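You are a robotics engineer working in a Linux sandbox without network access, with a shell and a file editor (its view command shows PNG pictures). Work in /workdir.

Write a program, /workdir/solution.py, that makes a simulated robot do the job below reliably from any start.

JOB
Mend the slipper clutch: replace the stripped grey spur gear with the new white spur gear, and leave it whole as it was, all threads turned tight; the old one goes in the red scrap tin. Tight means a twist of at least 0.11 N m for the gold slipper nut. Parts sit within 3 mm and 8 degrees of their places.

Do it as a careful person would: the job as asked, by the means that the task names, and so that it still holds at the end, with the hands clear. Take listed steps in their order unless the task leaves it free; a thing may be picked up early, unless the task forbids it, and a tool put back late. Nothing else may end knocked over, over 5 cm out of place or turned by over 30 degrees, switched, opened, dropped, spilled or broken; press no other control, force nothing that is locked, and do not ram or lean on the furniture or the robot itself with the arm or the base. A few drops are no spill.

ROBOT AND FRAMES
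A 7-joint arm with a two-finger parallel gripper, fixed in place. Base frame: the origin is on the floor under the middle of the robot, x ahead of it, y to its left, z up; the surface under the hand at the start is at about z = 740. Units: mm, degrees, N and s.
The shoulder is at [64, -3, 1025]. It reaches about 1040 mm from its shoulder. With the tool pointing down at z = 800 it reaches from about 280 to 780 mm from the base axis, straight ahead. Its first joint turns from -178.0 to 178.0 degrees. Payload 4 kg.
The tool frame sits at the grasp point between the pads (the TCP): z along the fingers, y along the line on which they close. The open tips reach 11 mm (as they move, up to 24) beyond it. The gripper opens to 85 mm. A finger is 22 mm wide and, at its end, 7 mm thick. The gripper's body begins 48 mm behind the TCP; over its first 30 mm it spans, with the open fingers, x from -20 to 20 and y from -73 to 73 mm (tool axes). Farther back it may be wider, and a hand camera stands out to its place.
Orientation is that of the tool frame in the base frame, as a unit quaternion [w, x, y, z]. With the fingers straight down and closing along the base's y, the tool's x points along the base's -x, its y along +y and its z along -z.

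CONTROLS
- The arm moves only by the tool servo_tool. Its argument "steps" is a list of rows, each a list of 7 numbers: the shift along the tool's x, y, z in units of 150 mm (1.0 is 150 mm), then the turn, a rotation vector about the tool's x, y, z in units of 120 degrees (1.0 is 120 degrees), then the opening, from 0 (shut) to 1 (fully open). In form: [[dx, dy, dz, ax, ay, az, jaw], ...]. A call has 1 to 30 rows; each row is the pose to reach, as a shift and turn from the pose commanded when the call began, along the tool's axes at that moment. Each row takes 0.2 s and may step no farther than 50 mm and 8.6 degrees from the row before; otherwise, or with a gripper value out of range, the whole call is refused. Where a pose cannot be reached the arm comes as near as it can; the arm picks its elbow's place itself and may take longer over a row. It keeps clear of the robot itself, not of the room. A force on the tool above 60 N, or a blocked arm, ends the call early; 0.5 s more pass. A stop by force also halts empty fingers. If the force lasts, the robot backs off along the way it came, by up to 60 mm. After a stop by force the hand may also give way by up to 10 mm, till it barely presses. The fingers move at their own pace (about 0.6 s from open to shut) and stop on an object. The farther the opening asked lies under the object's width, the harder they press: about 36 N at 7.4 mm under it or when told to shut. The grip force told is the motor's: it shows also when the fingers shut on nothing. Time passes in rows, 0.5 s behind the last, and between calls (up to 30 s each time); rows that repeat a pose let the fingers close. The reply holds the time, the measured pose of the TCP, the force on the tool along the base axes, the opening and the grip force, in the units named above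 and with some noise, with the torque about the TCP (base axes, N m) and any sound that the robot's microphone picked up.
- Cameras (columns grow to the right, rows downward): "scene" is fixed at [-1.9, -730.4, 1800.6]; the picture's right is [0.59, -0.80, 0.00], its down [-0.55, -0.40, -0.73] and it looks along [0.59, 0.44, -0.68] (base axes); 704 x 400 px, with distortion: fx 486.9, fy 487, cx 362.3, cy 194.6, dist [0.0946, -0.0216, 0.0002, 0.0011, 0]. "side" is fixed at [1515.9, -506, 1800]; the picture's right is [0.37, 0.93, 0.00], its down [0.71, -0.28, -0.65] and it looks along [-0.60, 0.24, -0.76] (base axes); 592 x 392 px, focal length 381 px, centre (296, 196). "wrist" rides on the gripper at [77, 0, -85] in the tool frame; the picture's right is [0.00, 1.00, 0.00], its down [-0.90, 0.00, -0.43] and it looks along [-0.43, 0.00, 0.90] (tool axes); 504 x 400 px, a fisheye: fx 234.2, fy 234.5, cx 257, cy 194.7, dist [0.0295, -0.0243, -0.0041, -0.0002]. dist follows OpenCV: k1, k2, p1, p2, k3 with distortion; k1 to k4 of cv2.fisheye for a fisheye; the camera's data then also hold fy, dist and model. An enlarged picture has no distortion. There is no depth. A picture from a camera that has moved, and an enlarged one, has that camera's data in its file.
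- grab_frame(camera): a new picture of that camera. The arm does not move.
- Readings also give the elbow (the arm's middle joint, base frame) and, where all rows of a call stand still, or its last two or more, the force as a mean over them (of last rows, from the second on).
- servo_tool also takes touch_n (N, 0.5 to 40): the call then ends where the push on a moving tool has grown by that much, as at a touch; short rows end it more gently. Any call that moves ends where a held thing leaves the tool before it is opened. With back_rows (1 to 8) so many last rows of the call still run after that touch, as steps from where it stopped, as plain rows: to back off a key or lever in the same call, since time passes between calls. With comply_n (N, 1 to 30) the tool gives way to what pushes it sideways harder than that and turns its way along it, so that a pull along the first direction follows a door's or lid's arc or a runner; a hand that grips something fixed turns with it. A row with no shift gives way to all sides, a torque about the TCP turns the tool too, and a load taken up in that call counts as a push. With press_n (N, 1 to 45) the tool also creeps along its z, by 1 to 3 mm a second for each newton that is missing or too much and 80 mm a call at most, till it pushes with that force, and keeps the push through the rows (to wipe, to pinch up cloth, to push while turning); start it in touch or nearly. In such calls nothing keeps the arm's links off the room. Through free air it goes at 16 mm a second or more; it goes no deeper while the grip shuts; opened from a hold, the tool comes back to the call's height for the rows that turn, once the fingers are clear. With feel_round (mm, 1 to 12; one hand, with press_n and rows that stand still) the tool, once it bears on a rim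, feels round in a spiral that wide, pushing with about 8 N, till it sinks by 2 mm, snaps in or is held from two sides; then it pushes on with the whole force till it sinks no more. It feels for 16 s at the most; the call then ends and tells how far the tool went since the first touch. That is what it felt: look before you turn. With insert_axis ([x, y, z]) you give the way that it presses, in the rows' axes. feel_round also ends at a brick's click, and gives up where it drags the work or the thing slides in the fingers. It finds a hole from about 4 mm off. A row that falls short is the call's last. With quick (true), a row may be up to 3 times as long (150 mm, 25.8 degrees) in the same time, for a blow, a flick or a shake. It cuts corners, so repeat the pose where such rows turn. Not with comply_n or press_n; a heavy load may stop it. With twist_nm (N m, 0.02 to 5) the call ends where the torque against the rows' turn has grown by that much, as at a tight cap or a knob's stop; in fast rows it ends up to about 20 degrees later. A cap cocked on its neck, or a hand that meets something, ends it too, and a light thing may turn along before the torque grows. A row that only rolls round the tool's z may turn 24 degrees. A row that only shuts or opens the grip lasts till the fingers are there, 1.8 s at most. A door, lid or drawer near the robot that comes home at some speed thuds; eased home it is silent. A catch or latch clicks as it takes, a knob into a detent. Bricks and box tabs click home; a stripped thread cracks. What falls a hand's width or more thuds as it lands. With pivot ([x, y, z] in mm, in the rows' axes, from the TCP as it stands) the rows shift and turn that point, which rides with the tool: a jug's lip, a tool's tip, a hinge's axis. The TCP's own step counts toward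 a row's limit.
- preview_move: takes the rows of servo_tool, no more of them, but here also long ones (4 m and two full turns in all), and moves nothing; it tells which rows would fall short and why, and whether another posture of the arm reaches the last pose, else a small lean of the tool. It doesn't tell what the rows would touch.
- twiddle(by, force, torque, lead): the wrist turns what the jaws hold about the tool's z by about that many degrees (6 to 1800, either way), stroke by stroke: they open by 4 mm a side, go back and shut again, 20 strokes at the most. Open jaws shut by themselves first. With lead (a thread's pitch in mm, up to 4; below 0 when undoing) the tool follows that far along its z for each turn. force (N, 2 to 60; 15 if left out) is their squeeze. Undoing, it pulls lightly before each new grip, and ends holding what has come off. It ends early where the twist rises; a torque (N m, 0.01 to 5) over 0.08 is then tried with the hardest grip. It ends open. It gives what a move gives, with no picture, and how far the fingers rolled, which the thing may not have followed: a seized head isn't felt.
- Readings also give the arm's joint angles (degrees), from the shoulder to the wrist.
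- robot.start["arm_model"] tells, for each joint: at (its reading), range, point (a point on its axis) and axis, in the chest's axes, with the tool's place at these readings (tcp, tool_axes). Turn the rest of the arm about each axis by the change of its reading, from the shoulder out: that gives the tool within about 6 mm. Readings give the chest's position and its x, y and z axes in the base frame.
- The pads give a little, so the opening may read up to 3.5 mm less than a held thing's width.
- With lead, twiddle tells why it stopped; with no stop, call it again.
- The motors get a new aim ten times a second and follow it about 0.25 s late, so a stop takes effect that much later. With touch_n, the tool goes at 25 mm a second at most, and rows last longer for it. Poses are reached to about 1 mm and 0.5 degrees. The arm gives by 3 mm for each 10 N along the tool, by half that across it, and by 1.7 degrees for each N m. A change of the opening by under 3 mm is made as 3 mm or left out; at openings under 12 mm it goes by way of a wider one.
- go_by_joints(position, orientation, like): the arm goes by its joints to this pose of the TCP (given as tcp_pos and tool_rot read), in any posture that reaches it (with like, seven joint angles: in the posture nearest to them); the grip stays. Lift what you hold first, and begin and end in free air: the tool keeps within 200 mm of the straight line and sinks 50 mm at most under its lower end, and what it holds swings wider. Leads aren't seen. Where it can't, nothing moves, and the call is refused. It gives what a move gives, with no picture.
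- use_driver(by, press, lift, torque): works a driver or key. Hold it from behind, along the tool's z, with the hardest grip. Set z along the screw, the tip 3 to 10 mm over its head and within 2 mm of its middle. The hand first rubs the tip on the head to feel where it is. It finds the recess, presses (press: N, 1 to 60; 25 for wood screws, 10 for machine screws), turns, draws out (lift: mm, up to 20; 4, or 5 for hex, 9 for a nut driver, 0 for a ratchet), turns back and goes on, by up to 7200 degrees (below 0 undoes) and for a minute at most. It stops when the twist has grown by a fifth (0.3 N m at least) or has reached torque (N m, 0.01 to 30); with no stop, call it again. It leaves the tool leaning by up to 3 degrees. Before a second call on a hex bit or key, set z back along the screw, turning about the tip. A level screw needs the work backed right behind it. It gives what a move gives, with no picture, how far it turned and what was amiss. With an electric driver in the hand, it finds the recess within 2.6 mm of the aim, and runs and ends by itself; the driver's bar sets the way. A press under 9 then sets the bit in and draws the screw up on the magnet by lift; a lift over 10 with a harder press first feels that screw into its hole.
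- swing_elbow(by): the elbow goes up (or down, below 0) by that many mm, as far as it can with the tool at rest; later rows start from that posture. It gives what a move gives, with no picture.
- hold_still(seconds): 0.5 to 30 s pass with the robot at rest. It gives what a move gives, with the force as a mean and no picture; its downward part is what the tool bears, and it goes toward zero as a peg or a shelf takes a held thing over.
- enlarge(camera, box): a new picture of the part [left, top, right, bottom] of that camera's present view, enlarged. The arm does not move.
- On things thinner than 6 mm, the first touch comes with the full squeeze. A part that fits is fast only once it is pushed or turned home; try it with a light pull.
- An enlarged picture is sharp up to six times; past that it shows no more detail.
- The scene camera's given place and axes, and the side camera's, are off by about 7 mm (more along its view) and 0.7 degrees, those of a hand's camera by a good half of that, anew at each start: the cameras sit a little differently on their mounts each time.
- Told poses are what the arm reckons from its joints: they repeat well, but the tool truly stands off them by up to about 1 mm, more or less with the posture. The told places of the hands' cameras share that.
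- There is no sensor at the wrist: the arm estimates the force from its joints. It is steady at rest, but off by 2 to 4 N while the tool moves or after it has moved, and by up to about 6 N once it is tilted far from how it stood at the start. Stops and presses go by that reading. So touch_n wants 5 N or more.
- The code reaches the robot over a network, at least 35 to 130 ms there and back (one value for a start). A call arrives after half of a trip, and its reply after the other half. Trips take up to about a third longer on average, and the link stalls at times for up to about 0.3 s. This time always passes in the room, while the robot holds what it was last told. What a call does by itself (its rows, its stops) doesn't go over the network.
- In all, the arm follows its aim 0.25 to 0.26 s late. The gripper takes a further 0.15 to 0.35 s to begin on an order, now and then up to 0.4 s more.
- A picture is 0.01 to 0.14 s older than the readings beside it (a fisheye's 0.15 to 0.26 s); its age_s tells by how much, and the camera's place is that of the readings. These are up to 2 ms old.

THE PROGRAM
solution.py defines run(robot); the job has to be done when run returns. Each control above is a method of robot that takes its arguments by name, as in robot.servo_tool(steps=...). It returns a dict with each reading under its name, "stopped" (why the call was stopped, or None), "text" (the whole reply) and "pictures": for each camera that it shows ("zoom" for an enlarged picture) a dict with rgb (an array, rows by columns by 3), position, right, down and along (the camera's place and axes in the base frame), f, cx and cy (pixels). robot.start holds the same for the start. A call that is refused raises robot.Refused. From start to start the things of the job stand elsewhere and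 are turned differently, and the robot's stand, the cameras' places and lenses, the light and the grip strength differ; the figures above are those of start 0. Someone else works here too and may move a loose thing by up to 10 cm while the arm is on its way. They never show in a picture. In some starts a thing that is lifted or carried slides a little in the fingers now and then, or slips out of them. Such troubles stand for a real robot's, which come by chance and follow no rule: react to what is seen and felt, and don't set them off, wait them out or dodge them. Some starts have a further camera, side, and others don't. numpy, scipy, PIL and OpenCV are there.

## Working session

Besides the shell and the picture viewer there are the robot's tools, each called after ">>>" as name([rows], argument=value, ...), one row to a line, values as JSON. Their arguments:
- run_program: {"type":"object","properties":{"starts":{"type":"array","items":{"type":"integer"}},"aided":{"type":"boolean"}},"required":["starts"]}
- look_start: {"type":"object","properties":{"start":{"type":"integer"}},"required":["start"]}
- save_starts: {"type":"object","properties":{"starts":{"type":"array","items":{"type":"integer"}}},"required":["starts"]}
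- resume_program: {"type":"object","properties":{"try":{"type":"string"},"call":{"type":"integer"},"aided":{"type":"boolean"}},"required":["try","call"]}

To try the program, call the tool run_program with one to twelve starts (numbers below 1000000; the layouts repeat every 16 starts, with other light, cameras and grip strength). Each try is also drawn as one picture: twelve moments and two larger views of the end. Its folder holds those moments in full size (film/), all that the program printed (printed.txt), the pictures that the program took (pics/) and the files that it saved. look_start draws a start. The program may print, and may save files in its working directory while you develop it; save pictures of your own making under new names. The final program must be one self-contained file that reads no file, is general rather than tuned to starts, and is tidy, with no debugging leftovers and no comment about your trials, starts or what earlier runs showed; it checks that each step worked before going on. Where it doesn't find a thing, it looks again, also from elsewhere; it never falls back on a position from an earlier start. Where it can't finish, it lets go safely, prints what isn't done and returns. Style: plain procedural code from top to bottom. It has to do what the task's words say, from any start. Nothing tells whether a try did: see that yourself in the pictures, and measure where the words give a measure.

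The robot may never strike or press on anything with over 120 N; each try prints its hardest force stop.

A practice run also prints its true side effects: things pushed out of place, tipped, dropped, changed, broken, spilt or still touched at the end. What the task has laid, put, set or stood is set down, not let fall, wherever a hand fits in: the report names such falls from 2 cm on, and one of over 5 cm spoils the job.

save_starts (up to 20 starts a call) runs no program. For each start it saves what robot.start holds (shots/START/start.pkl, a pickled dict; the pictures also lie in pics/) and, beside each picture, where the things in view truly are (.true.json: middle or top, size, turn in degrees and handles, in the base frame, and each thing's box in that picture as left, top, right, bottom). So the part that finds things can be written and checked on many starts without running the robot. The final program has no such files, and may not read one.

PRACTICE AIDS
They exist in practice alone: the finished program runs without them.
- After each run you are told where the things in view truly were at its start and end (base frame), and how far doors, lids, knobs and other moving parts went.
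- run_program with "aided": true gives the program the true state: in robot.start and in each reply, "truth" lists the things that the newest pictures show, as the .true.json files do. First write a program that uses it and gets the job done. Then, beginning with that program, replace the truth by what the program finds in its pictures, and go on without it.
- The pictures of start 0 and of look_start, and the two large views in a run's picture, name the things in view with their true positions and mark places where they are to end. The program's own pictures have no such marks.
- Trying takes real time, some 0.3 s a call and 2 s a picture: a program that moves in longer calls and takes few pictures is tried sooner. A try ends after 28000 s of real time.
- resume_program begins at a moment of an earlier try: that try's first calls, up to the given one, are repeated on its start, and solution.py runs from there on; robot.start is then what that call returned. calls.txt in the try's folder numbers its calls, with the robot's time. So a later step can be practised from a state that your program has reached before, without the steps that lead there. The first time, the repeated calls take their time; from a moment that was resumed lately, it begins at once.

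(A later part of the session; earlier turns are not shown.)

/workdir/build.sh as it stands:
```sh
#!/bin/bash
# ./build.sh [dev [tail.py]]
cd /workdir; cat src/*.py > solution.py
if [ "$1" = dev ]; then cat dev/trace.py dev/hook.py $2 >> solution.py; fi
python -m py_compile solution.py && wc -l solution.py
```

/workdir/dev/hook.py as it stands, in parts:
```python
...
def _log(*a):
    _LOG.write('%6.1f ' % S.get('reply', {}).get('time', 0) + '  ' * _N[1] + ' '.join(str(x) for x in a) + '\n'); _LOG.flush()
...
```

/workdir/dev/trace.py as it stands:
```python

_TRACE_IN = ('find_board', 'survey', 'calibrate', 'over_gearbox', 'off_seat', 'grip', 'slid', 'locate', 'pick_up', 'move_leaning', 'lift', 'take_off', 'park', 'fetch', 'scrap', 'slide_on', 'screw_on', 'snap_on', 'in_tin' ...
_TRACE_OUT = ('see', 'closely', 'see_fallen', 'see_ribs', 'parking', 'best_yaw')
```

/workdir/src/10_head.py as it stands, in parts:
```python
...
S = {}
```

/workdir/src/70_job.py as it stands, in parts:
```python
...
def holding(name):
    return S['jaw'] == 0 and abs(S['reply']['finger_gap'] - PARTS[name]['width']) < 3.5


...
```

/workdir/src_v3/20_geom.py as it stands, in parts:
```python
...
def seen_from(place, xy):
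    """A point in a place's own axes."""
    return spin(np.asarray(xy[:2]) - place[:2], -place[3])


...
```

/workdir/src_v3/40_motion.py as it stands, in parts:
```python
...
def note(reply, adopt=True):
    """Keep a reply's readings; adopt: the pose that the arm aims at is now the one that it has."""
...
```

>>> run_program(starts=[146,147,148,149,150,151,152,153,154,155,156,157], aided=true)

```text
start 146: the program ran to its end; ended at 792 s after 320 calls; force stops 0; side effects: none; picture: runs/025_start146/film.png
truly, at the start (base frame, mm): new white spur gear middle [555.0, 60.0, 761.0], turned -45.0 degrees; black gear cover middle [744.0, -61.0, 843.0], turned -45.0 degrees; red scrap tin top [648.0, 85.0, 754.0], turned 131.0 degrees
truly, at the end (base frame, mm): new white spur gear middle [739.0, -56.0, 831.0], turned -105.0 degrees; black gear cover middle [744.0, -61.0, 843.0], turned -44.0 degrees; stripped grey spur gear middle [649.0, 85.0, 757.0], turned 41.0 degrees; red scrap tin top [648.0, 85.0, 754.0], turned 131.0 degrees; red scrap tin middle [648.0, 85.0, 759.0], turned 131.0 degrees; gold spring cup middle [545.0, 174.0, 754.0], turned -45.0 degrees; white spring divider middle [502.0, 131.0, 753.0], turned -45.0 degrees; test gearbox middle [739.0, -56.0, 804.0], turned -45.0 degrees; blue parts board middle [739.0, -56.0, 751.0], turned -45.0 degrees; black rod end middle [566.0, 234.0, 761.0], turned -45.0 degrees; long red spring middle [507.0, 211.0, 765.0], turned -45.0 degrees; short blue spring middle [465.0, 169.0, 758.0], turned -45.0 degrees; gold shock body middle [467.0, 247.0, 767.0], turned -45.0 degrees; slipper clutch leaflet middle [974.0, 111.0, 873.0], turned -50.0 degrees; shock stand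 middle [396.0, 322.0, 767.0], turned -45.0 degrees; grey parts board middle [396.0, 322.0, 753.0], turned -45.0 degrees
Done.
sim 792.4 real 522 pics 64

start 147: the program ran to its end; ended at 838 s after 335 calls; force stops 0; side effects: none; picture: runs/025_start147/film.png
truly, at the start (base frame, mm): new white spur gear middle [385.0, -350.0, 761.0], turned -90.0 degrees; black gear cover middle [433.0, -569.0, 843.0], turned -90.0 degrees; red scrap tin top [496.0, -428.0, 754.0], turned 170.0 degrees; white spring divider middle [398.0, -262.0, 753.0], turned -90.0 degrees; test gearbox middle [433.0, -562.0, 804.0], turned -90.0 degrees; blue parts board middle [433.0, -562.0, 751.0], turned -90.0 degrees; red scrap tin middle [496.0, -428.0, 759.0], turned 170.0 degrees; gold spring cup middle [458.0, -262.0, 754.0], turned -90.0 degrees; long red spring middle [458.0, -209.0, 765.0], turned -90.0 degrees
truly, at the end (base frame, mm): new white spur gear middle [435.0, -560.0, 831.0], turned 92.0 degrees; black gear cover middle [435.0, -567.0, 843.0], turned -88.0 degrees; stripped grey spur gear middle [496.0, -428.0, 757.0], turned -100.0 degrees; red scrap tin top [496.0, -428.0, 754.0], turned 170.0 degrees; red scrap tin middle [496.0, -428.0, 759.0], turned 170.0 degrees; black rod end middle [516.0, -235.0, 761.0], turned -90.0 degrees; white spring divider middle [398.0, -262.0, 753.0], turned -90.0 degrees; test gearbox middle [435.0, -560.0, 804.0], turned -88.0 degrees; long red spring middle [458.0, -209.0, 765.0], turned -90.0 degrees; blue parts board middle [433.0, -562.0, 751.0], turned -90.0 degrees; short blue spring middle [398.0, -209.0, 758.0], turned -90.0 degrees; gold shock body middle [455.0, -155.0, 767.0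], turned -90.0 degrees; slipper clutch leaflet middle [694.0, -650.0, 873.0], turned -94.0 degrees; shock stand middle [458.0, -52.0, 767.0], turned -90.0 degrees; grey parts board middle [458.0, -52.0, 753.0], turned -90.0 degrees; shock pair leaflet middle [717.0, -52.0, 873.0], turned -90.0 degrees
Done.
sim 838.3 real 564 pics 67

start 148: the program ran to its end; ended at 793 s after 317 calls; force stops 0; side effects: none; picture: runs/025_start148/film.png
truly, at the start (base frame, mm): new white spur gear middle [520.0, 95.0, 761.0], turned -45.0 degrees; black gear cover middle [708.0, -25.0, 843.0], turned -45.0 degrees; red scrap tin top [637.0, 105.0, 754.0], turned 112.0 degrees
truly, at the end (base frame, mm): new white spur gear middle [704.0, -21.0, 831.0], turned -44.0 degrees; black gear cover middle [708.0, -25.0, 843.0], turned -45.0 degrees; stripped grey spur gear middle [637.0, 105.0, 757.0], turned 22.0 degrees; red scrap tin top [637.0, 105.0, 754.0], turned 112.0 degrees; red scrap tin middle [637.0, 105.0, 759.0], turned 112.0 degrees; test gearbox middle [704.0, -21.0, 804.0], turned -45.0 degrees; gold spring cup middle [509.0, 209.0, 754.0], turned -45.0 degrees; white spring divider middle [467.0, 167.0, 753.0], turned -45.0 degrees; blue parts board middle [704.0, -21.0, 751.0], turned -45.0 degrees; black rod end middle [531.0, 269.0, 761.0], turned -45.0 degrees; long red spring middle [472.0, 247.0, 765.0], turned -45.0 degrees; short blue spring middle [429.0, 204.0, 758.0], turned -45.0 degrees; gold shock body middle [431.0, 282.0, 767.0], turned -45.0 degrees; slipper clutch leaflet middle [906.0, 175.0, 873.0], turned -60.0 degrees; shock stand middle [361.0, 358.0, 767.0], turned -45.0 degrees; grey parts board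 middle [361.0, 358.0, 753.0], turned -45.0 degrees
Done.
sim 793.3 real 544 pics 64

start 149: the program ran to its end; ended at 811 s after 342 calls; force stops 0; side effects: none; picture: runs/025_start149/film.png
truly, at the start (base frame, mm): new white spur gear middle [335.0, -250.0, 761.0], turned -90.0 degrees; black gear cover middle [383.0, -469.0, 843.0], turned -90.0 degrees; red scrap tin top [445.0, -274.0, 754.0], turned -90.0 degrees; test gearbox middle [383.0, -462.0, 804.0], turned -90.0 degrees; blue parts board middle [383.0, -462.0, 751.0], turned -90.0 degrees
truly, at the end (base frame, mm): new white spur gear middle [383.0, -462.0, 831.0], turned -90.0 degrees; black gear cover middle [383.0, -469.0, 843.0], turned -90.0 degrees; stripped grey spur gear middle [446.0, -273.0, 757.0], turned -1.0 degrees; red scrap tin top [445.0, -274.0, 754.0], turned -90.0 degrees; red scrap tin middle [445.0, -274.0, 759.0], turned -90.0 degrees; gold spring cup middle [408.0, -162.0, 754.0], turned -90.0 degrees; white spring divider middle [348.0, -162.0, 753.0], turned -90.0 degrees; black rod end middle [466.0, -135.0, 761.0], turned -90.0 degrees; long red spring middle [408.0, -109.0, 765.0], turned -90.0 degrees; test gearbox middle [383.0, -462.0, 804.0], turned -90.0 degrees; short blue spring middle [348.0, -109.0, 758.0], turned -90.0 degrees; blue parts board middle [383.0, -462.0, 751.0], turned -90.0 degrees; gold shock body middle [405.0, -55.0, 767.0], turned -90.0 degrees; shock stand middle [408.0, 48.0, 767.0], turned -90.0 degrees; grey parts board middle [408.0, 48.0, 753.0], turned -90.0 degrees; slipper clutch leaflet middle [632.0, -558.0, 873.0], turned -94.0 degrees
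Done.
sim 810.6 real 539 pics 69

start 150: the program ran to its end; ended at 816 s after 316 calls; force stops 0; side effects: none; picture: runs/025_start150/film.png
truly, at the start (base frame, mm): new white spur gear middle [385.0, -350.0, 761.0], turned -90.0 degrees; black gear cover middle [433.0, -569.0, 843.0], turned -90.0 degrees; red scrap tin top [495.0, -374.0, 754.0], turned -90.0 degrees; white spring divider middle [398.0, -262.0, 753.0], turned -90.0 degrees; short blue spring middle [398.0, -209.0, 758.0], turned -90.0 degrees; gold spring cup middle [458.0, -262.0, 754.0], turned -90.0 degrees; test gearbox middle [433.0, -562.0, 804.0], turned -90.0 degrees; red scrap tin middle [495.0, -374.0, 759.0], turned -90.0 degrees; long red spring middle [458.0, -209.0, 765.0], turned -90.0 degrees; gold shock body middle [455.0, -155.0, 767.0], turned -90.0 degrees; blue parts board middle [433.0, -562.0, 751.0], turned -90.0 degrees
truly, at the end (base frame, mm): new white spur gear middle [433.0, -562.0, 831.0], turned -90.0 degrees; black gear cover middle [433.0, -569.0, 843.0], turned -90.0 degrees; stripped grey spur gear middle [496.0, -374.0, 757.0], turned 180.0 degrees; red scrap tin top [495.0, -374.0, 754.0], turned -90.0 degrees; red scrap tin middle [495.0, -374.0, 759.0], turned -90.0 degrees; gold spring cup middle [458.0, -262.0, 754.0], turned -90.0 degrees; white spring divider middle [398.0, -262.0, 753.0], turned -90.0 degrees; black rod end middle [516.0, -235.0, 761.0], turned -90.0 degrees; long red spring middle [458.0, -209.0, 765.0], turned -90.0 degrees; short blue spring middle [398.0, -209.0, 758.0], turned -90.0 degrees; test gearbox middle [433.0, -562.0, 804.0], turned -90.0 degrees; blue parts board middle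 [433.0, -562.0, 751.0], turned -90.0 degrees; gold shock body middle [455.0, -155.0, 767.0], turned -90.0 degrees; shock stand middle [458.0, -52.0, 767.0], turned -90.0 degrees; slipper clutch leaflet middle [744.0, -570.0, 873.0], turned -70.0 degrees; grey parts board middle [458.0, -52.0, 753.0], turned -90.0 degrees
Done.
sim 815.5 real 522 pics 64

start 151: the program ran to its end; ended at 790 s after 319 calls; force stops 0; side effects: none; picture: runs/025_start151/film.png
truly, at the start (base frame, mm): new white spur gear middle [484.0, 131.0, 761.0], turned -45.0 degrees; black gear cover middle [673.0, 10.0, 843.0], turned -45.0 degrees; red scrap tin top [623.0, 156.0, 754.0], turned 139.0 degrees
truly, at the end (base frame, mm): new white spur gear middle [669.0, 15.0, 831.0], turned -45.0 degrees; black gear cover middle [673.0, 10.0, 843.0], turned -45.0 degrees; stripped grey spur gear middle [624.0, 157.0, 757.0], turned -131.0 degrees; red scrap tin top [623.0, 156.0, 754.0], turned 139.0 degrees; red scrap tin middle [623.0, 156.0, 759.0], turned 139.0 degrees; test gearbox middle [668.0, 15.0, 804.0], turned -45.0 degrees; blue parts board middle [668.0, 15.0, 751.0], turned -45.0 degrees; gold spring cup middle [474.0, 245.0, 754.0], turned -45.0 degrees; black rod end middle [496.0, 305.0, 761.0], turned -45.0 degrees; slipper clutch leaflet middle [898.0, 199.0, 873.0], turned -41.0 degrees; white spring divider middle [431.0, 202.0, 753.0], turned -45.0 degrees; long red spring middle [436.0, 282.0, 765.0], turned -45.0 degrees; short blue spring middle [394.0, 240.0, 758.0], turned -45.0 degrees; gold shock body middle [396.0, 317.0, 767.0], turned -45.0 degrees; shock stand middle [325.0, 393.0, 767.0], turned -45.0 degrees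; shock pair leaflet middle [508.0, 576.0, 873.0], turned -45.0 degrees
Done.
sim 789.6 real 542 pics 64

start 152: the program ran to its end; ended at 800 s after 315 calls; force stops 0; side effects: none; picture: runs/025_start152/film.png
truly, at the start (base frame, mm): new white spur gear middle [520.0, 95.0, 761.0], turned -45.0 degrees; black gear cover middle [708.0, -25.0, 843.0], turned -45.0 degrees; red scrap tin top [633.0, 114.0, 754.0], turned -128.0 degrees; gold shock body middle [431.0, 282.0, 767.0], turned -45.0 degrees; shock stand middle [361.0, 358.0, 767.0], turned -45.0 degrees; grey parts board middle [361.0, 358.0, 753.0], turned -45.0 degrees; long red spring middle [472.0, 247.0, 765.0], turned -45.0 degrees; short blue spring middle [429.0, 204.0, 758.0], turned -45.0 degrees; white spring divider middle [467.0, 167.0, 753.0], turned -45.0 degrees; gold spring cup middle [509.0, 209.0, 754.0], turned -45.0 degrees; shock pair leaflet middle [544.0, 541.0, 873.0], turned -45.0 degrees; red scrap tin middle [633.0, 114.0, 759.0], turned -128.0 degrees
truly, at the end (base frame, mm): new white spur gear middle [704.0, -21.0, 831.0], turned -45.0 degrees; black gear cover middle [708.0, -25.0, 843.0], turned -44.0 degrees; stripped grey spur gear middle [634.0, 114.0, 757.0], turned -73.0 degrees; red scrap tin top [633.0, 114.0, 754.0], turned -128.0 degrees; red scrap tin middle [633.0, 114.0, 759.0], turned -128.0 degrees; gold spring cup middle [509.0, 209.0, 754.0], turned -45.0 degrees; white spring divider middle [467.0, 167.0, 753.0], turned -45.0 degrees; black rod end middle [531.0, 269.0, 761.0], turned -45.0 degrees; long red spring middle [472.0, 247.0, 765.0], turned -45.0 degrees; test gearbox middle [704.0, -21.0,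 804.0], turned -45.0 degrees; short blue spring middle [429.0, 204.0, 758.0], turned -45.0 degrees; blue parts board middle [704.0, -21.0, 751.0], turned -45.0 degrees; gold shock body middle [431.0, 282.0, 767.0], turned -45.0 degrees; slipper clutch leaflet middle [881.0, 229.0, 873.0], turned -33.0 degrees; shock stand middle [361.0, 358.0, 767.0], turned -45.0 degrees; grey parts board middle [361.0, 358.0, 753.0], turned -45.0 degrees
Done.
sim 800.1 real 531 pics 64

start 153: the program ran to its end; ended at 808 s after 321 calls; force stops 0; side effects: none; picture: runs/025_start153/film.png
truly, at the start (base frame, mm): new white spur gear middle [335.0, -250.0, 761.0], turned -90.0 degrees; black gear cover middle [383.0, -469.0, 843.0], turned -90.0 degrees; red scrap tin top [429.0, -309.0, 754.0], turned -21.0 degrees; test gearbox middle [383.0, -462.0, 804.0], turned -90.0 degrees; blue parts board middle [383.0, -462.0, 751.0], turned -90.0 degrees; red scrap tin middle [429.0, -309.0, 759.0], turned -21.0 degrees; white spring divider middle [348.0, -162.0, 753.0], turned -90.0 degrees; gold spring cup middle [408.0, -162.0, 754.0], turned -90.0 degrees; short blue spring middle [348.0, -109.0, 758.0], turned -90.0 degrees; long red spring middle [408.0, -109.0, 765.0], turned -90.0 degrees; slipper clutch leaflet middle [612.0, -486.0, 873.0], turned -92.0 degrees; black rod end middle [466.0, -135.0, 761.0], turned -90.0 degrees; gold shock body middle [405.0, -55.0, 767.0], turned -90.0 degrees
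truly, at the end (base frame, mm): new white spur gear middle [384.0, -462.0, 831.0], turned -91.0 degrees; black gear cover middle [383.0, -469.0, 843.0], turned -90.0 degrees; stripped grey spur gear middle [429.0, -309.0, 757.0], turned -111.0 degrees; red scrap tin top [429.0, -309.0, 754.0], turned -21.0 degrees; red scrap tin middle [429.0, -309.0, 759.0], turned -21.0 degrees; gold spring cup middle [408.0, -162.0, 754.0], turned -90.0 degrees; black rod end middle [466.0, -135.0, 761.0], turned -90.0 degrees; white spring divider middle [348.0, -162.0, 753.0], turned -90.0 degrees; long red spring middle [408.0, -109.0, 765.0], turned -90.0 degrees; short blue spring middle [348.0, -109.0, 758.0], turned -90.0 degrees; test gearbox middle [383.0, -462.0, 804.0], turned -90.0 degrees; gold shock body middle [405.0, -55.0, 767.0], turned -90.0 degrees; blue parts board middle [383.0, -462.0, 751.0], turned -90.0 degrees; slipper clutch leaflet middle [612.0, -486.0, 873.0], turned -92.0 degrees; shock stand middle [408.0, 48.0, 767.0], turned -90.0 degrees; grey parts board middle [408.0, 48.0, 753.0], turned -90.0 degrees
Done.
sim 807.7 real 535 pics 64

start 154: the program ran to its end; ended at 806 s after 319 calls; force stops 0; side effects: none; picture: runs/025_start154/film.png
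truly, at the start (base frame, mm): new white spur gear middle [555.0, 60.0, 761.0], turned -45.0 degrees; black gear cover middle [744.0, -60.0, 843.0], turned -45.0 degrees; red scrap tin top [660.0, 112.0, 754.0], turned 73.0 degrees; test gearbox middle [739.0, -56.0, 804.0], turned -45.0 degrees; blue parts board middle [739.0, -56.0, 751.0], turned -45.0 degrees; white spring divider middle [502.0, 132.0, 753.0], turned -45.0 degrees
truly, at the end (base frame, mm): new white spur gear middle [739.0, -56.0, 831.0], turned -44.0 degrees; black gear cover middle [743.0, -61.0, 843.0], turned -45.0 degrees; stripped grey spur gear middle [661.0, 113.0, 757.0], turned -17.0 degrees; red scrap tin top [660.0, 112.0, 754.0], turned 73.0 degrees; red scrap tin middle [660.0, 112.0, 759.0], turned 73.0 degrees; gold spring cup middle [544.0, 174.0, 754.0], turned -45.0 degrees; black rod end middle [566.0, 234.0, 761.0], turned -45.0 degrees; white spring divider middle [502.0, 132.0, 753.0], turned -45.0 degrees; long red spring middle [507.0, 211.0, 765.0], turned -45.0 degrees; short blue spring middle [465.0, 169.0, 758.0], turned -45.0 degrees; gold shock body middle [467.0, 247.0, 767.0], turned -45.0 degrees; test gearbox middle [739.0, -56.0, 804.0], turned -45.0 degrees; blue parts board middle [739.0, -56.0, 751.0], turned -45.0 degrees; shock stand middle [396.0, 322.0, 767.0], turned -45.0 degrees; grey parts board middle [396.0, 322.0, 753.0], turned -45.0 degrees; slipper clutch leaflet middle [963.0, 116.0, 873.0], turned -52.0 degrees
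Done.
sim 805.9 real 530 pics 64

start 155: the program ran to its end; ended at 810 s after 319 calls; force stops 0; side effects: none; picture: runs/025_start155/film.png
truly, at the start (base frame, mm): new white spur gear middle [385.0, -350.0, 761.0], turned -90.0 degrees; black gear cover middle [433.0, -569.0, 843.0], turned -90.0 degrees; red scrap tin top [314.0, -471.0, 752.0], turned 82.0 degrees
truly, at the end (base frame, mm): new white spur gear middle [433.0, -561.0, 831.0], turned -91.0 degrees; black gear cover middle [433.0, -568.0, 843.0], turned -90.0 degrees; stripped grey spur gear middle [310.0, -470.0, 755.0], turned -7.0 degrees; red scrap tin top [312.0, -471.0, 752.0], turned 83.0 degrees; red scrap tin middle [311.0, -471.0, 757.0], turned 83.0 degrees; test gearbox middle [433.0, -562.0, 804.0], turned -90.0 degrees; blue parts board middle [433.0, -562.0, 751.0], turned -90.0 degrees; white spring divider middle [398.0, -262.0, 753.0], turned -90.0 degrees; gold spring cup middle [458.0, -262.0, 754.0], turned -90.0 degrees; short blue spring middle [398.0, -209.0, 758.0], turned -90.0 degrees; long red spring middle [458.0, -209.0, 765.0], turned -90.0 degrees; black rod end middle [516.0, -235.0, 761.0], turned -90.0 degrees; gold shock body middle [455.0, -155.0, 767.0], turned -90.0 degrees
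Done.
sim 810.2 real 552 pics 64

start 156: the program ran to its end; ended at 814 s after 351 calls; force stops 0; side effects: none; picture: runs/025_start156/film.png
truly, at the start (base frame, mm): new white spur gear middle [520.0, 166.0, 761.0], turned -45.0 degrees; black gear cover middle [708.0, 45.0, 843.0], turned -45.0 degrees; red scrap tin top [615.0, 227.0, 754.0], turned -45.0 degrees; white spring divider middle [467.0, 237.0, 753.0], turned -45.0 degrees; test gearbox middle [704.0, 50.0, 804.0], turned -45.0 degrees; short blue spring middle [429.0, 275.0, 758.0], turned -45.0 degrees; red scrap tin middle [615.0, 227.0, 759.0], turned -45.0 degrees; gold spring cup middle [509.0, 280.0, 754.0], turned -45.0 degrees; blue parts board middle [704.0, 50.0, 751.0], turned -45.0 degrees; long red spring middle [472.0, 317.0, 765.0], turned -45.0 degrees; gold shock body middle [431.0, 353.0, 767.0], turned -45.0 degrees; black rod end middle [531.0, 340.0, 761.0], turned -45.0 degrees
truly, at the end (base frame, mm): new white spur gear middle [704.0, 50.0, 831.0], turned -45.0 degrees; black gear cover middle [709.0, 46.0, 843.0], turned -45.0 degrees; stripped grey spur gear middle [614.0, 228.0, 757.0], turned 45.0 degrees; red scrap tin top [615.0, 227.0, 754.0], turned -45.0 degrees; red scrap tin middle [615.0, 227.0, 759.0], turned -45.0 degrees; gold spring cup middle [509.0, 280.0, 754.0], turned -45.0 degrees; white spring divider middle [467.0, 237.0, 753.0], turned -45.0 degrees; black rod end middle [531.0, 340.0, 761.0], turned -45.0 degrees; long red spring middle [472.0, 317.0, 765.0], turned -45.0 degrees; test gearbox middle [704.0, 50.0, 804.0], turned -45.0 degrees; short blue spring middle [429.0, 275.0, 758.0], turned -45.0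 degrees; blue parts board middle [704.0, 50.0, 751.0], turned -45.0 degrees; gold shock body middle [431.0, 353.0, 767.0], turned -45.0 degrees; slipper clutch leaflet middle [902.0, 223.0, 873.0], turned -35.0 degrees; shock stand middle [361.0, 428.0, 767.0], turned -45.0 degrees; grey parts board middle [361.0, 428.0, 753.0], turned -45.0 degrees
Done.
sim 813.8 real 538 pics 77

start 157: the program ran to its end; ended at 795 s after 316 calls; force stops 0; side effects: none; picture: runs/025_start157/film.png
truly, at the start (base frame, mm): new white spur gear middle [520.0, 166.0, 761.0], turned -45.0 degrees; black gear cover middle [708.0, 45.0, 843.0], turned -45.0 degrees; red scrap tin top [646.0, 204.0, 754.0], turned -57.0 degrees; long red spring middle [472.0, 317.0, 765.0], turned -45.0 degrees; gold shock body middle [431.0, 353.0, 767.0], turned -45.0 degrees; gold spring cup middle [509.0, 280.0, 754.0], turned -45.0 degrees; white spring divider middle [467.0, 237.0, 753.0], turned -45.0 degrees; shock stand middle [361.0, 428.0, 767.0], turned -45.0 degrees; grey parts board middle [361.0, 428.0, 753.0], turned -45.0 degrees; red scrap tin middle [646.0, 204.0, 759.0], turned -57.0 degrees; shock pair leaflet middle [544.0, 611.0, 873.0], turned -45.0 degrees
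truly, at the end (base frame, mm): new white spur gear middle [704.0, 50.0, 831.0], turned -45.0 degrees; black gear cover middle [709.0, 46.0, 843.0], turned -45.0 degrees; stripped grey spur gear middle [647.0, 204.0, 757.0], turned -139.0 degrees; red scrap tin top [647.0, 204.0, 754.0], turned -57.0 degrees; red scrap tin middle [647.0, 204.0, 759.0], turned -57.0 degrees; test gearbox middle [704.0, 50.0, 804.0], turned -45.0 degrees; slipper clutch leaflet middle [902.0, 310.0, 873.0], turned -44.0 degrees; gold spring cup middle [509.0, 280.0, 754.0], turned -45.0 degrees; black rod end middle [531.0, 340.0, 761.0], turned -45.0 degrees; blue parts board middle [704.0, 50.0, 751.0], turned -45.0 degrees; white spring divider middle [467.0, 237.0, 753.0], turned -45.0 degrees; long red spring middle [472.0, 317.0, 765.0], turned -45.0 degrees; short blue spring middle [429.0, 275.0, 758.0], turned -45.0 degrees; gold shock body middle [431.0, 353.0, 767.0], turned -45.0 degrees; shock stand middle [361.0, 428.0, 767.0], turned -45.0 degrees; shock pair leaflet middle [544.0, 611.0, 873.0], turned -45.0 degrees
Done.
sim 795.0 real 531 pics 64
```

```bash
cd /workdir && ./build.sh >/dev/null; python dev/events.py 025; for s in 147 156 149; do echo == $s; grep -n "twiddle\b" runs/025_start$s/log.txt | grep '<-' | cut -c1-150; done
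```

```text
025_start146 seats 0.48 0.21 0.20 0.13 0.82 0.19 | 447.5 see_fallen plate <pic 37> None; 481.7 see_fallen spring <pic 43> None; 509.4 see_fallen nut <pic 48> None
025_start147 seats 0.31 0.37 0.53 0.19 0.93 0.31 | 457.1 see plate <pic 37> None; 457.1 survey plate [ 4; 464.3 see_fallen plate <pic 40> None; 495.0 see_fallen spring <pic 46> None; 527.4 see_fallen nut <pic 51> None; 573.2 screw_on nut: feel_round False
025_start148 seats 0.33 0.33 0.57 0.12 1.04 0.19 | 443.3 see_fallen plate <pic 37> None; 472.4 see_fallen spring <pic 43> None; 503.3 see_fallen nut <pic 48> None
025_start149 seats 0.33 0.42 0.52 0.06 0.65 0.21 | 438.3 see_fallen plate <pic 37> None; 473.5 see_fallen spring <pic 43> None; 504.9 see_fallen nut <pic 48> None; 510.3 see nut <pic 49> None; 510.3 fetch nut: pick_up False; 515.7 see nut <pic 50> None; 515.7 survey nut [ 311; 523.1 see_fallen nut <pic 53> None
025_start150 seats 0.40 0.26 0.66 0.25 0.65 0.06 | 453.6 see_fallen plate <pic 37> None; 488.5 see_fallen spring <pic 43> None; 518.5 see_fallen nut <pic 48> None
025_start151 seats 0.39 0.34 0.25 0.08 0.93 0.09 | 436.4 see_fallen plate <pic 37> None; 465.7 see_fallen spring <pic 43> None; 501.1 see_fallen nut <pic 48> None
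025_start152 seats 0.25 0.26 0.50 0.13 0.66 0.24 | 448.2 see_fallen plate <pic 37> None; 481.6 see_fallen spring <pic 43> None; 516.9 see_fallen nut <pic 48> None
025_start153 seats 0.06 0.22 0.45 0.05 0.86 0.23 | 444.5 see_fallen plate <pic 37> None; 473.6 see_fallen spring <pic 43> None; 505.3 see_fallen nut <pic 48> None; 549.0 screw_on nut: feel_round False
025_start154 seats 0.28 0.25 0.02 0.09 0.77 0.31 | 451.2 see_fallen plate <pic 37> None; 485.4 see_fallen spring <pic 43> None; 515.5 see_fallen nut <pic 48> None
025_start155 seats 0.42 0.24 0.43 0.24 0.81 0.25 | 449.9 see_fallen plate <pic 37> None; 482.5 see_fallen spring <pic 43> None; 515.8 see_fallen nut <pic 48> None; 555.7 screw_on nut: feel_round False
025_start156 seats 0.28 0.40 0.34 0.08 0.33 0.20 | 445.1 see_fallen plate <pic 37> None; 477.7 see_fallen spring <pic 43> None; 483.0 see spring <pic 44> None; 483.0 fetch spring: pick_up False; 488.4 see spring <pic 45> None; 488.4 survey spring [ ; 491.9 see spring <pic 47> None; 491.9 see spring <pic 48> None; 491.9 see spring <pic 49> None; 491.9 see spring <pic 50> None; 491.9 see spring <pic 51> None; 494.8 see spring <pic 53> None; 494.8 see spring <pic 54> None; 498.3 see_fallen spring <pic 56> None; 528.4 see_fallen nut <pic 61> None
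025_start157 seats 0.43 0.27 0.43 0.08 1.19 0.35 | 446.6 see_fallen plate <pic 37> None; 475.1 see_fallen spring <pic 43> None; 507.8 see_fallen nut <pic 48> None
== 147
123: 158.4   <- twiddle   
126: 229.3   <- twiddle   
129: 280.3   <- twiddle it has come off its thread and is still held  
551: 636.1   <- twiddle   
554: 708.6   <- twiddle   
557: 759.4   <- twiddle the twist at the wrist rose to the torque asked for  
560: 771.0   <- twiddle the twist at the wrist rose to the torque asked for  
== 156
123: 161.3   <- twiddle   
126: 230.9   <- twiddle   
129: 281.6   <- twiddle it has come off its thread and is still held  
594: 621.4   <- twiddle   
597: 693.5   <- twiddle   
600: 745.0   <- twiddle the twist at the wrist rose to the torque asked for  
603: 756.6   <- twiddle the twist at the wrist rose to the torque asked for  
== 149
123: 155.6   <- twiddle   
126: 224.6   <- twiddle   
129: 275.1   <- twiddle it has come off its thread and is still held  
571: 619.0   <- twiddle   
574: 690.7   <- twiddle   
577: 741.0   <- twiddle the twist at the wrist rose to the torque asked for  
580: 752.9   <- twiddle the twist at the wrist rose to the torque asked for  
```

```bash
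cd /workdir && grep -l "left the\|leaves the\|slipped\|no longer" runs/0*/log.txt; grep -h -o "stopped in row [0-9]*: .\{30,70\}" runs/0*/log.txt | sed 's/stopped in row [0-9]*: //' | cut -c1-48 | sort | uniq -c | sort -rn | head; for r in 022_start115 022_start119; do n=$(grep -n "held thing\|left the\|thud" runs/$r/log.txt | head -1 | cut -d: -f1); sed -n "$((n-9)),$((n+3))p" runs/$r/log.txt | sed -E 's/ +/ /g' | cut -c1-200; echo; done
```

```text
runs/022_start115/log.txt
runs/022_start119/log.txt
runs/023_start135/log.txt
runs/023_start137/log.txt
runs/024_start142/log.txt
    377 the force on the tool changed by as much as was 
     31 it sank and bears again, or is held from two sid
      6 the held thing left the tool; the commanded pose
      2 the force on the tool passed its limit at 60 N (
 323.5 . [ 433.3 -560.7 866.4] yaw -89.6 F [-0.2, -0.5, 0.9] gap 10.8 q7 -38.8 
 323.5 <- grip True held [ 0.94 0. -26.4 -0.21] 
 325.5 . [ 433.3 -561.6 895.3] yaw -89.6 F [-1.4, -1.2, -2.4] gap 10.8 q7 -38.2 
 325.5 <- take_off True 
 325.5 park spring
 325.5 parking spring -> [ 353.85 -600.41 750. -180.2 ] 
 327.4 . [ 433.1 -561. 904.3] yaw -89.6 F [1.6, -1.2, -0.6] gap 10.8 q7 -38.0 
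 329.5 . [ 433.3 -561.5 903.8] yaw 179.8 F [-0.8, -2.1, -1.2] gap 10.8 q7 -109.2 
 330.8 . [ 354. -599.6 903.9] yaw 179.9 F [0.7, 0.8, 0.7] gap 10.8 q7 -100.8 
 331.8 . [ 355.1 -599.8 831.5] yaw 179.9 F [0.1, -0.7, -1.1] gap 0.0 q7 -98.4 stopped in row 2: the held thing left the tool; the commanded pose is now the measured one {'heard': 'thud', 'stopped in r
 331.8 <- park False 
 335.8 . [ 355.1 -600.2 915.7] yaw 179.9 F [-0.6, -2.1, -1.5] gap 0.0 q7 -101.9 
 335.8 off_seat spring

 347.6 closely <pic 27> purple plate [451.24 205.86 804.7 -47.17] 8 14 3 -> [[450.9 205.77 804.7 -47.17] 0.86] 
 347.6 see plate <pic 27> [451.24 205.86 804.7 -47.17] 8 -> [450.9 205.77 804.7 -47.17] 
 347.6 <- check_hold True held [ 0.06 0. -25.36 0.22] 
 350.3 . [451.8 206.2 782.8] yaw -47.4 F [-1.0, -2.1, 1.5] gap 26.4 q7 -26.8 
 350.3 feel_down [451.84 206.57 775.36] 5
 352.2 . [452.5 206.1 781.8] yaw -47.4 F [-0.9, -2.2, 1.6] gap 26.4 q7 -26.8 stopped in row 6: the force on the tool changed by as much as was asked; the commanded pose now lies on the row's line, as 
 352.2 <- feel_down 6.44 
 352.2 parking plate -> [ 533.64 232.88 750. -137.36] 
 355.6 . [451.2 206.8 904.5] yaw -47.4 F [-1.0, -2.3, -0.3] gap 26.4 q7 -37.1 
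 357.3 . [451.5 206.3 904.5] yaw -125.5 F [-1.0, 0.0, -1.0] gap 0.0 q7 -102.2 stopped in row 5: the held thing left the tool; the commanded pose is now the measured one {'heard': 'thud', 'stopped in r
 357.3 <- park False 
 358.5 . [451.3 205.9 914.8] yaw -137.5 F [-1.5, -1.4, -0.9] gap 0.0 q7 -113.6 
 358.5 off_seat plate
```

```bash
cd /workdir && for r in 024_start142 023_start135 023_start137; do n=$(grep -n "held thing" runs/$r/log.txt | head -1 | cut -d: -f1); sed -n "$((n-12)),$((n+8))p" runs/$r/log.txt | grep -v closely | sed -E 's/ +/ /g' | cut -c1-170; echo; done; cat dev/drop1.py
```

```text
 388.6 grip spring [ 362.59 -453.4 750. -179.99] -5
 390.1 . [ 357. -453.6 804.4] yaw 179.8 F [-0.1, 1.5, -0.7] gap 24.8 q7 -90.4 
 391.9 . [ 357.6 -454. 777. ] yaw 179.8 F [-0.2, 0.1, -0.2] gap 24.8 q7 -89.3 
 393.2 . [ 357.6 -454. 776.9] yaw 179.8 F [-0.4, 0.4, -0.6] gap 10.8 q7 -89.3 
 393.2 <- grip True held [ -4.99 0. -26.9 0.24] 
 393.2 lift spring 792.90
 394.6 . [ 357.7 -453.6 785.7] yaw 179.8 F [1.0, -0.1, -0.6] gap 10.8 q7 -89.6 
 395.6 . [ 357.6 -453.9 793.2] yaw 179.8 F [1.3, 0.1, -1.8] gap 10.8 q7 -90.1 
 395.6 <- lift True 
 397.1 . [ 357.9 -453.9 905.4] yaw 179.8 F [1.1, -0.5, -0.9] gap 10.8 q7 -95.0 
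 400.4 . [ 357.4 -454.2 904.5] yaw 0.2 F [0.6, 0.2, 1.2] gap 10.8 q7 27.3 
 402.8 . [ 366.7 -471.9 905.7] yaw 0.9 F [1.8, 0.6, 1.8] gap 10.8 q7 61.4 lean 68 q [-127, 89, -85, 100, 35, 31, 61] 
 404.6 . [ 346.4 -471.6 806.5] yaw 0.2 F [2.4, -0.1, 0.7] gap 0.0 q7 68.3 lean 68 q [-129, 100, -81, 98, 41, 32, 68] stopped in row 6: the held thing left the tool; the c
 406.2 . [ 346.6 -471.7 783.7] yaw 0.2 F [-0.3, -0.1, 0.9] gap 0.0 q7 70.3 lean 68 q [-129, 102, -80, 97, 42, 32, 70] 
 406.2 feel_down [ 346.78 -471.46 769.88] 6
 408.9 . [ 346.7 -471.6 779.4] yaw 0.3 F [0.6, -0.2, 1.1] gap 0.0 q7 71.1 lean 68 q [-129, 103, -80, 96, 42, 32, 71] stopped in row 10: the force on the tool changed by a
 410.6 . [ 346.7 -471.7 779.4] yaw 0.3 F [0.4, 0.0, 1.2] gap 0.0 q7 71.0 lean 68 q [-129, 103, -80, 96, 42, 32, 71] stopped in row 5: the force on the tool changed by as 
 412.3 . [ 346.8 -471.6 779.5] yaw -0.1 F [0.4, -0.3, 1.6] gap 0.0 q7 70.9 lean 68 q [-129, 103, -79, 96, 42, 32, 71] stopped in row 5: the force on the tool changed by a
 412.3 <- feel_down 9.62 
 413.5 . [ 347.6 -471.9 779.3] yaw -0.4 F [0.6, 0.5, 0.3] gap 24.8 q7 70.3 lean 68 q [-129, 102, -79, 96, 42, 32, 70] 
 415.1 . [ 348.1 -471.1 809. ] yaw -0.4 F [0.7, -0.9, -0.8] gap 24.8 q7 67.9 lean 68 q [-129, 99, -80, 98, 40, 32, 68] 

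 52.6 see gearbox <pic 15> [667.13 14.89 818. -45.08] 25 -> [667.87 14.57 818. -45.23] 
 52.6 <- over_gearbox True 
 52.6 grip cover [667.87 14.57 818. -45.23]
 53.7 . [667.8 14.5 896.5] yaw -45.3 F [-1.2, -0.5, -0.7] gap 48.3 q7 -28.4 
 55.4 . [667.6 14.7 867.6] yaw -45.3 F [1.9, 1.1, -1.2] gap 47.9 q7 -27.7 
 57.1 . [667.6 14.8 867.5] yaw -45.3 F [1.3, 0.2, -1.3] gap 35.3 q7 -27.7 
 57.1 <- grip True held [ 0.35 0. -49.5 0.06] 
 60.3 . [668.1 14.9 917.2] yaw -45.3 F [1.0, -1.6, -2.0] gap 35.3 q7 -29.5 {'heard': 'pop'}
 60.3 <- take_off True 
 60.3 parking cover -> [556.2 92.91 750. -45. ] 
 62.1 . [668. 15. 925.9] yaw -45.3 F [0.1, -1.1, -0.2] gap 35.3 q7 -29.8 
 63.5 . [555.4 92.6 927.3] yaw -44.9 F [1.2, -0.4, -0.9] gap 0.0 q7 -34.3 stopped in row 4: the held thing left the tool; the commanded pose is now the measured one {'hea
 64.8 . [555.4 92.8 927.1] yaw -44.9 F [0.5, -0.7, -1.2] gap 42.3 q7 -34.3 
 67.4 . [555.4 92.8 927. ] yaw -44.9 F [0.5, -0.8, -1.3] gap 42.3 q7 -34.3 
 68.2 . [555.6 92.5 942.6] yaw -44.9 F [-0.1, 0.4, -0.7] gap 42.3 q7 -34.8 
 69.2 . [ 555.4 92.4 1001. ] yaw -44.9 F [-0.6, -0.4, -1.6] gap 42.3 q7 -37.5 
 70.3 . [555.5 92.2 999.9] yaw -44.9 F [-0.7, -0.2, -1.4] gap 42.3 q7 -37.5 
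 70.3 PIC 16 tcp [555.5 92.2 999.9] yaw -44.9 {'plate': (668.0, 15.0, 837.0, -45.0, 0), 'nut': (668.0, 15.0, 857.0, -45.0, 0), 'cover': (580.0, 81.0, 775.0, -16.0, 0), 'o
 70.3 DROP cover 0 from [-134.34 -24.79] to (array([-108.75, -15.59]), array([775., -16., 0.]))
 71.6 . [525.3 135.2 929.8] yaw -44.9 F [-0.1, 0.1, -0.1] gap 42.3 q7 -39.9 

 528.1 best_yaw spring [ 299. -390. 750. -91.] 777.00 24.90 <arr> -> -91.00 
 529.3 . [ 298.7 -390.2 905.1] yaw -90.5 F [-0.2, 0.9, -0.5] gap 24.8 q7 -41.3 
 530.5 . [ 298.7 -389.9 822.2] yaw -91.0 F [-1.2, 0.4, 0.3] gap 24.8 q7 -45.1 
 531.6 . [ 298.6 -389.9 822.5] yaw -91.0 F [-1.0, 0.3, -0.1] gap 24.8 q7 -45.2 
 531.6 PIC 46 tcp [ 298.6 -389.9 822.5] yaw -91.0 {}
 531.6 see spring <pic 46> [ 299. -390. 750. -91.] 15 -> [ 299.21 -389.64 750. -91. ] 
 531.6 grip spring [ 299.21 -389.64 750. -91. ]
 532.6 . [ 299.1 -389.3 804.6] yaw -91.0 F [-0.5, 0.3, 1.4] gap 24.8 q7 -45.6 
 534.4 . [ 299.6 -389.2 776.6] yaw -91.0 F [-2.4, 0.9, 0.2] gap 24.8 q7 -46.0 
 535.5 . [ 299.1 -390.2 776.8] yaw -91.0 F [-1.5, 0.9, -0.6] gap 10.8 q7 -45.8 
 535.5 <- grip True held [ -0.56 0. -26.8 -0.03] 
 537.1 . [ 299.3 -389.4 792.9] yaw -91.0 F [-1.9, -0.8, -0.5] gap 0.0 q7 -45.2 stopped in row 4: the held thing left the tool; the commanded pose is now the measured one 
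 537.1 best_yaw spring [ 299.21 -389.64 750. -91. ] 777.00 24.90 <arr> -> -181.00 
 538.5 . [ 299.1 -389.7 905.5] yaw -91.0 F [-0.7, 0.3, -0.8] gap 24.8 q7 -40.9 
 540.2 . [ 299.5 -389.7 905.1] yaw 178.7 F [-2.2, 1.8, -1.1] gap 24.8 q7 -91.9 
 541.0 . [ 299.7 -389.9 905. ] yaw 179.0 F [-2.3, 1.2, -1.2] gap 24.8 q7 -91.7 
 542.1 . [ 298.5 -389.6 821.9] yaw 179.0 F [-1.0, 0.2, 0.0] gap 24.8 q7 -85.8 
 543.2 . [ 298.8 -389.5 822.1] yaw 179.0 F [-1.0, 0.3, 0.0] gap 24.8 q7 -85.8 
 543.2 PIC 47 tcp [ 298.8 -389.5 822.1] yaw 179.0 {'spring': (300.0, -390.0, 756.0, -81.0, 0)}



_KEY = {'cover': 'cover', 'nut': 'nut', 'spring': 'spring', 'plate': 'plate', 'old gear': 'old', 'new gear': 'new'}
def _where(name, near):
    for xy in (near, beside(S['board'], -100, -40), beside(S['board'], 40, -60)):
        travel(within_reach(xy, 610), S['board'][3], SURVEY_Z)
        wide_look()
        t = _truth(_LAST[0]).get(_KEY[name])
        if t: return np.array(t)
def _shots(name, t):
    for back, z, turn in ((77, 60, 0), (0, 75, 0), (0, 75, 70)):
        yaw = S['board'][3] + turn
        travel(t[:2] - spin([back, 0], yaw), yaw, TRAVEL_Z)
        pts = things_around(name)
        zz = t[2] + z
        while clearance(pts, S['aim'], zz, yaw, S['jaw']) < 6 and zz < TRAVEL_Z: zz += 10
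        move([*S['aim'][:2], zz])
        look(t, PARTS[name]['radius'] + 22)
def _run(robot):
    S.clear()
    S.update(robot=robot, mount=np.zeros(6), jaw=85.0, heard='', blocked=[], axis=np.array(robot.start['arm_model']['point'][0][:2]))
    note(robot.start)
    S['yaw'] = hand_yaw()
    S['lens'] = dict(robot.start['pictures']['wrist'], tool=S['tool'], tcp=S['tcp'])
    get_bearings()
    rng = np.random.default_rng(int(S['tcp'][0] * 100))
    for name in ('cover', 'nut', 'spring', 'plate', 'old gear', 'new gear'):
        try:
            if not (fetch(name) if name == 'new gear' else take_off(name)):
                _log('DROP take failed', name); continue
            for k in range(3):
                try: place = parking(name)
                except RuntimeError: place = np.r_[beside(S['board'], -150, -40), 750, S['board'][3]]
                if k == 0 and name in ('plate', 'old gear', 'spring', 'nut') and rng.random() < 0.35 and name != 'nut':
                    place[:2] = S['gearbox'][:2] + (place[:2] - S['gearbox'][:2]) * rng.uniform(0.03, 0.4)
                travel(place, place[3], carry_z(name))
                if k == 2:
                    tool = pointing_down(S['yaw']) @ Rotation.from_euler('y', 40 * rng.choice([-1, 1]), degrees=True).as_matrix()
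                    move(S['aim'] + [0, 0, 15], tool)
                at = S['tcp'].copy()
                set_fingers(PARTS[name]['width'] + 8)
                note(robot.hold_still(seconds=2))
                move(S['aim'] + [0, 0, 15])
                t = _where(name, at)
                _log('DROP', name, k, 'from', seen_from(S['board'], at), 'to', None if t is None else (seen_from(S['board'], t), t[2:]))
                if t is None: break
                S[name] = np.array([t[0], t[1], level(t), t[3]])
                flat = t[4] < 3 or (name == 'spring' and t[4] > 177)
                if not flat or t[2] - level(t) > PARTS[name]['height'] / 2 + 3 or k == 2:
                    _shots(name, t); break
                if name == 'cover': S[name][:2] = beside(S[name], -7, 0)
                if k == 0: _shots(name, t)
                fetch(name)
        except RuntimeError as e:
            _log('DROP trouble', e)
    leave()
```

```bash
cd /workdir && cat > dev/slip.py <<'E'


_servo = servo
_DROPS = {}
def servo(rows, **options):
    name = S.get('part')
    if 'rng' not in _DROPS:
        _DROPS['rng'] = np.random.default_rng(int(abs(S['tcp'][0]) * 1000 + abs(S['tcp'][1]) * 10) + int(_time.time())); _DROPS['n'] = 0
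    rng = _DROPS['rng']
    moving = np.linalg.norm(rows[-1]) > 10
    if name and holding(name) and not options and moving and not S['lean'] and S['tcp'][2] > 830 and _DROPS['n'] < 3 and _DROPS.get(name, 0) < 1:
        if rng.random() < _P * len(rows) * (0.3 if name == 'cover' else 1):
            _DROPS['n'] += 1; _DROPS[name] = 1
            k = int(rng.integers(1, len(rows) + 1))
            jaw = (S['reply']['finger_gap'] + 6) / 85
            part = [np.asarray(r) for r in rows[:k]] + [np.asarray(rows[min(k, len(rows) - 1)])] * 3
            steps = [[*(r[:3] / 150).tolist(), *(r[3:] / 120).tolist(), 0.0 if i < k - 1 else jaw] for i, r in enumerate(part)]
            note(S['robot'].servo_tool(steps=steps))
            reply = S['robot'].servo_tool(steps=[[0] * 7] * 5)
            reply['stopped'] = 'FORCED DROP'
            _log('DROP', name, 'at', seen_from(S['gearbox'], S['tcp']), S['tcp'][2])
            return note(reply)
    return _servo(rows, **options)
_P = 0.03
E
./build.sh dev dev/slip.py
```

```text
1219 solution.py
```

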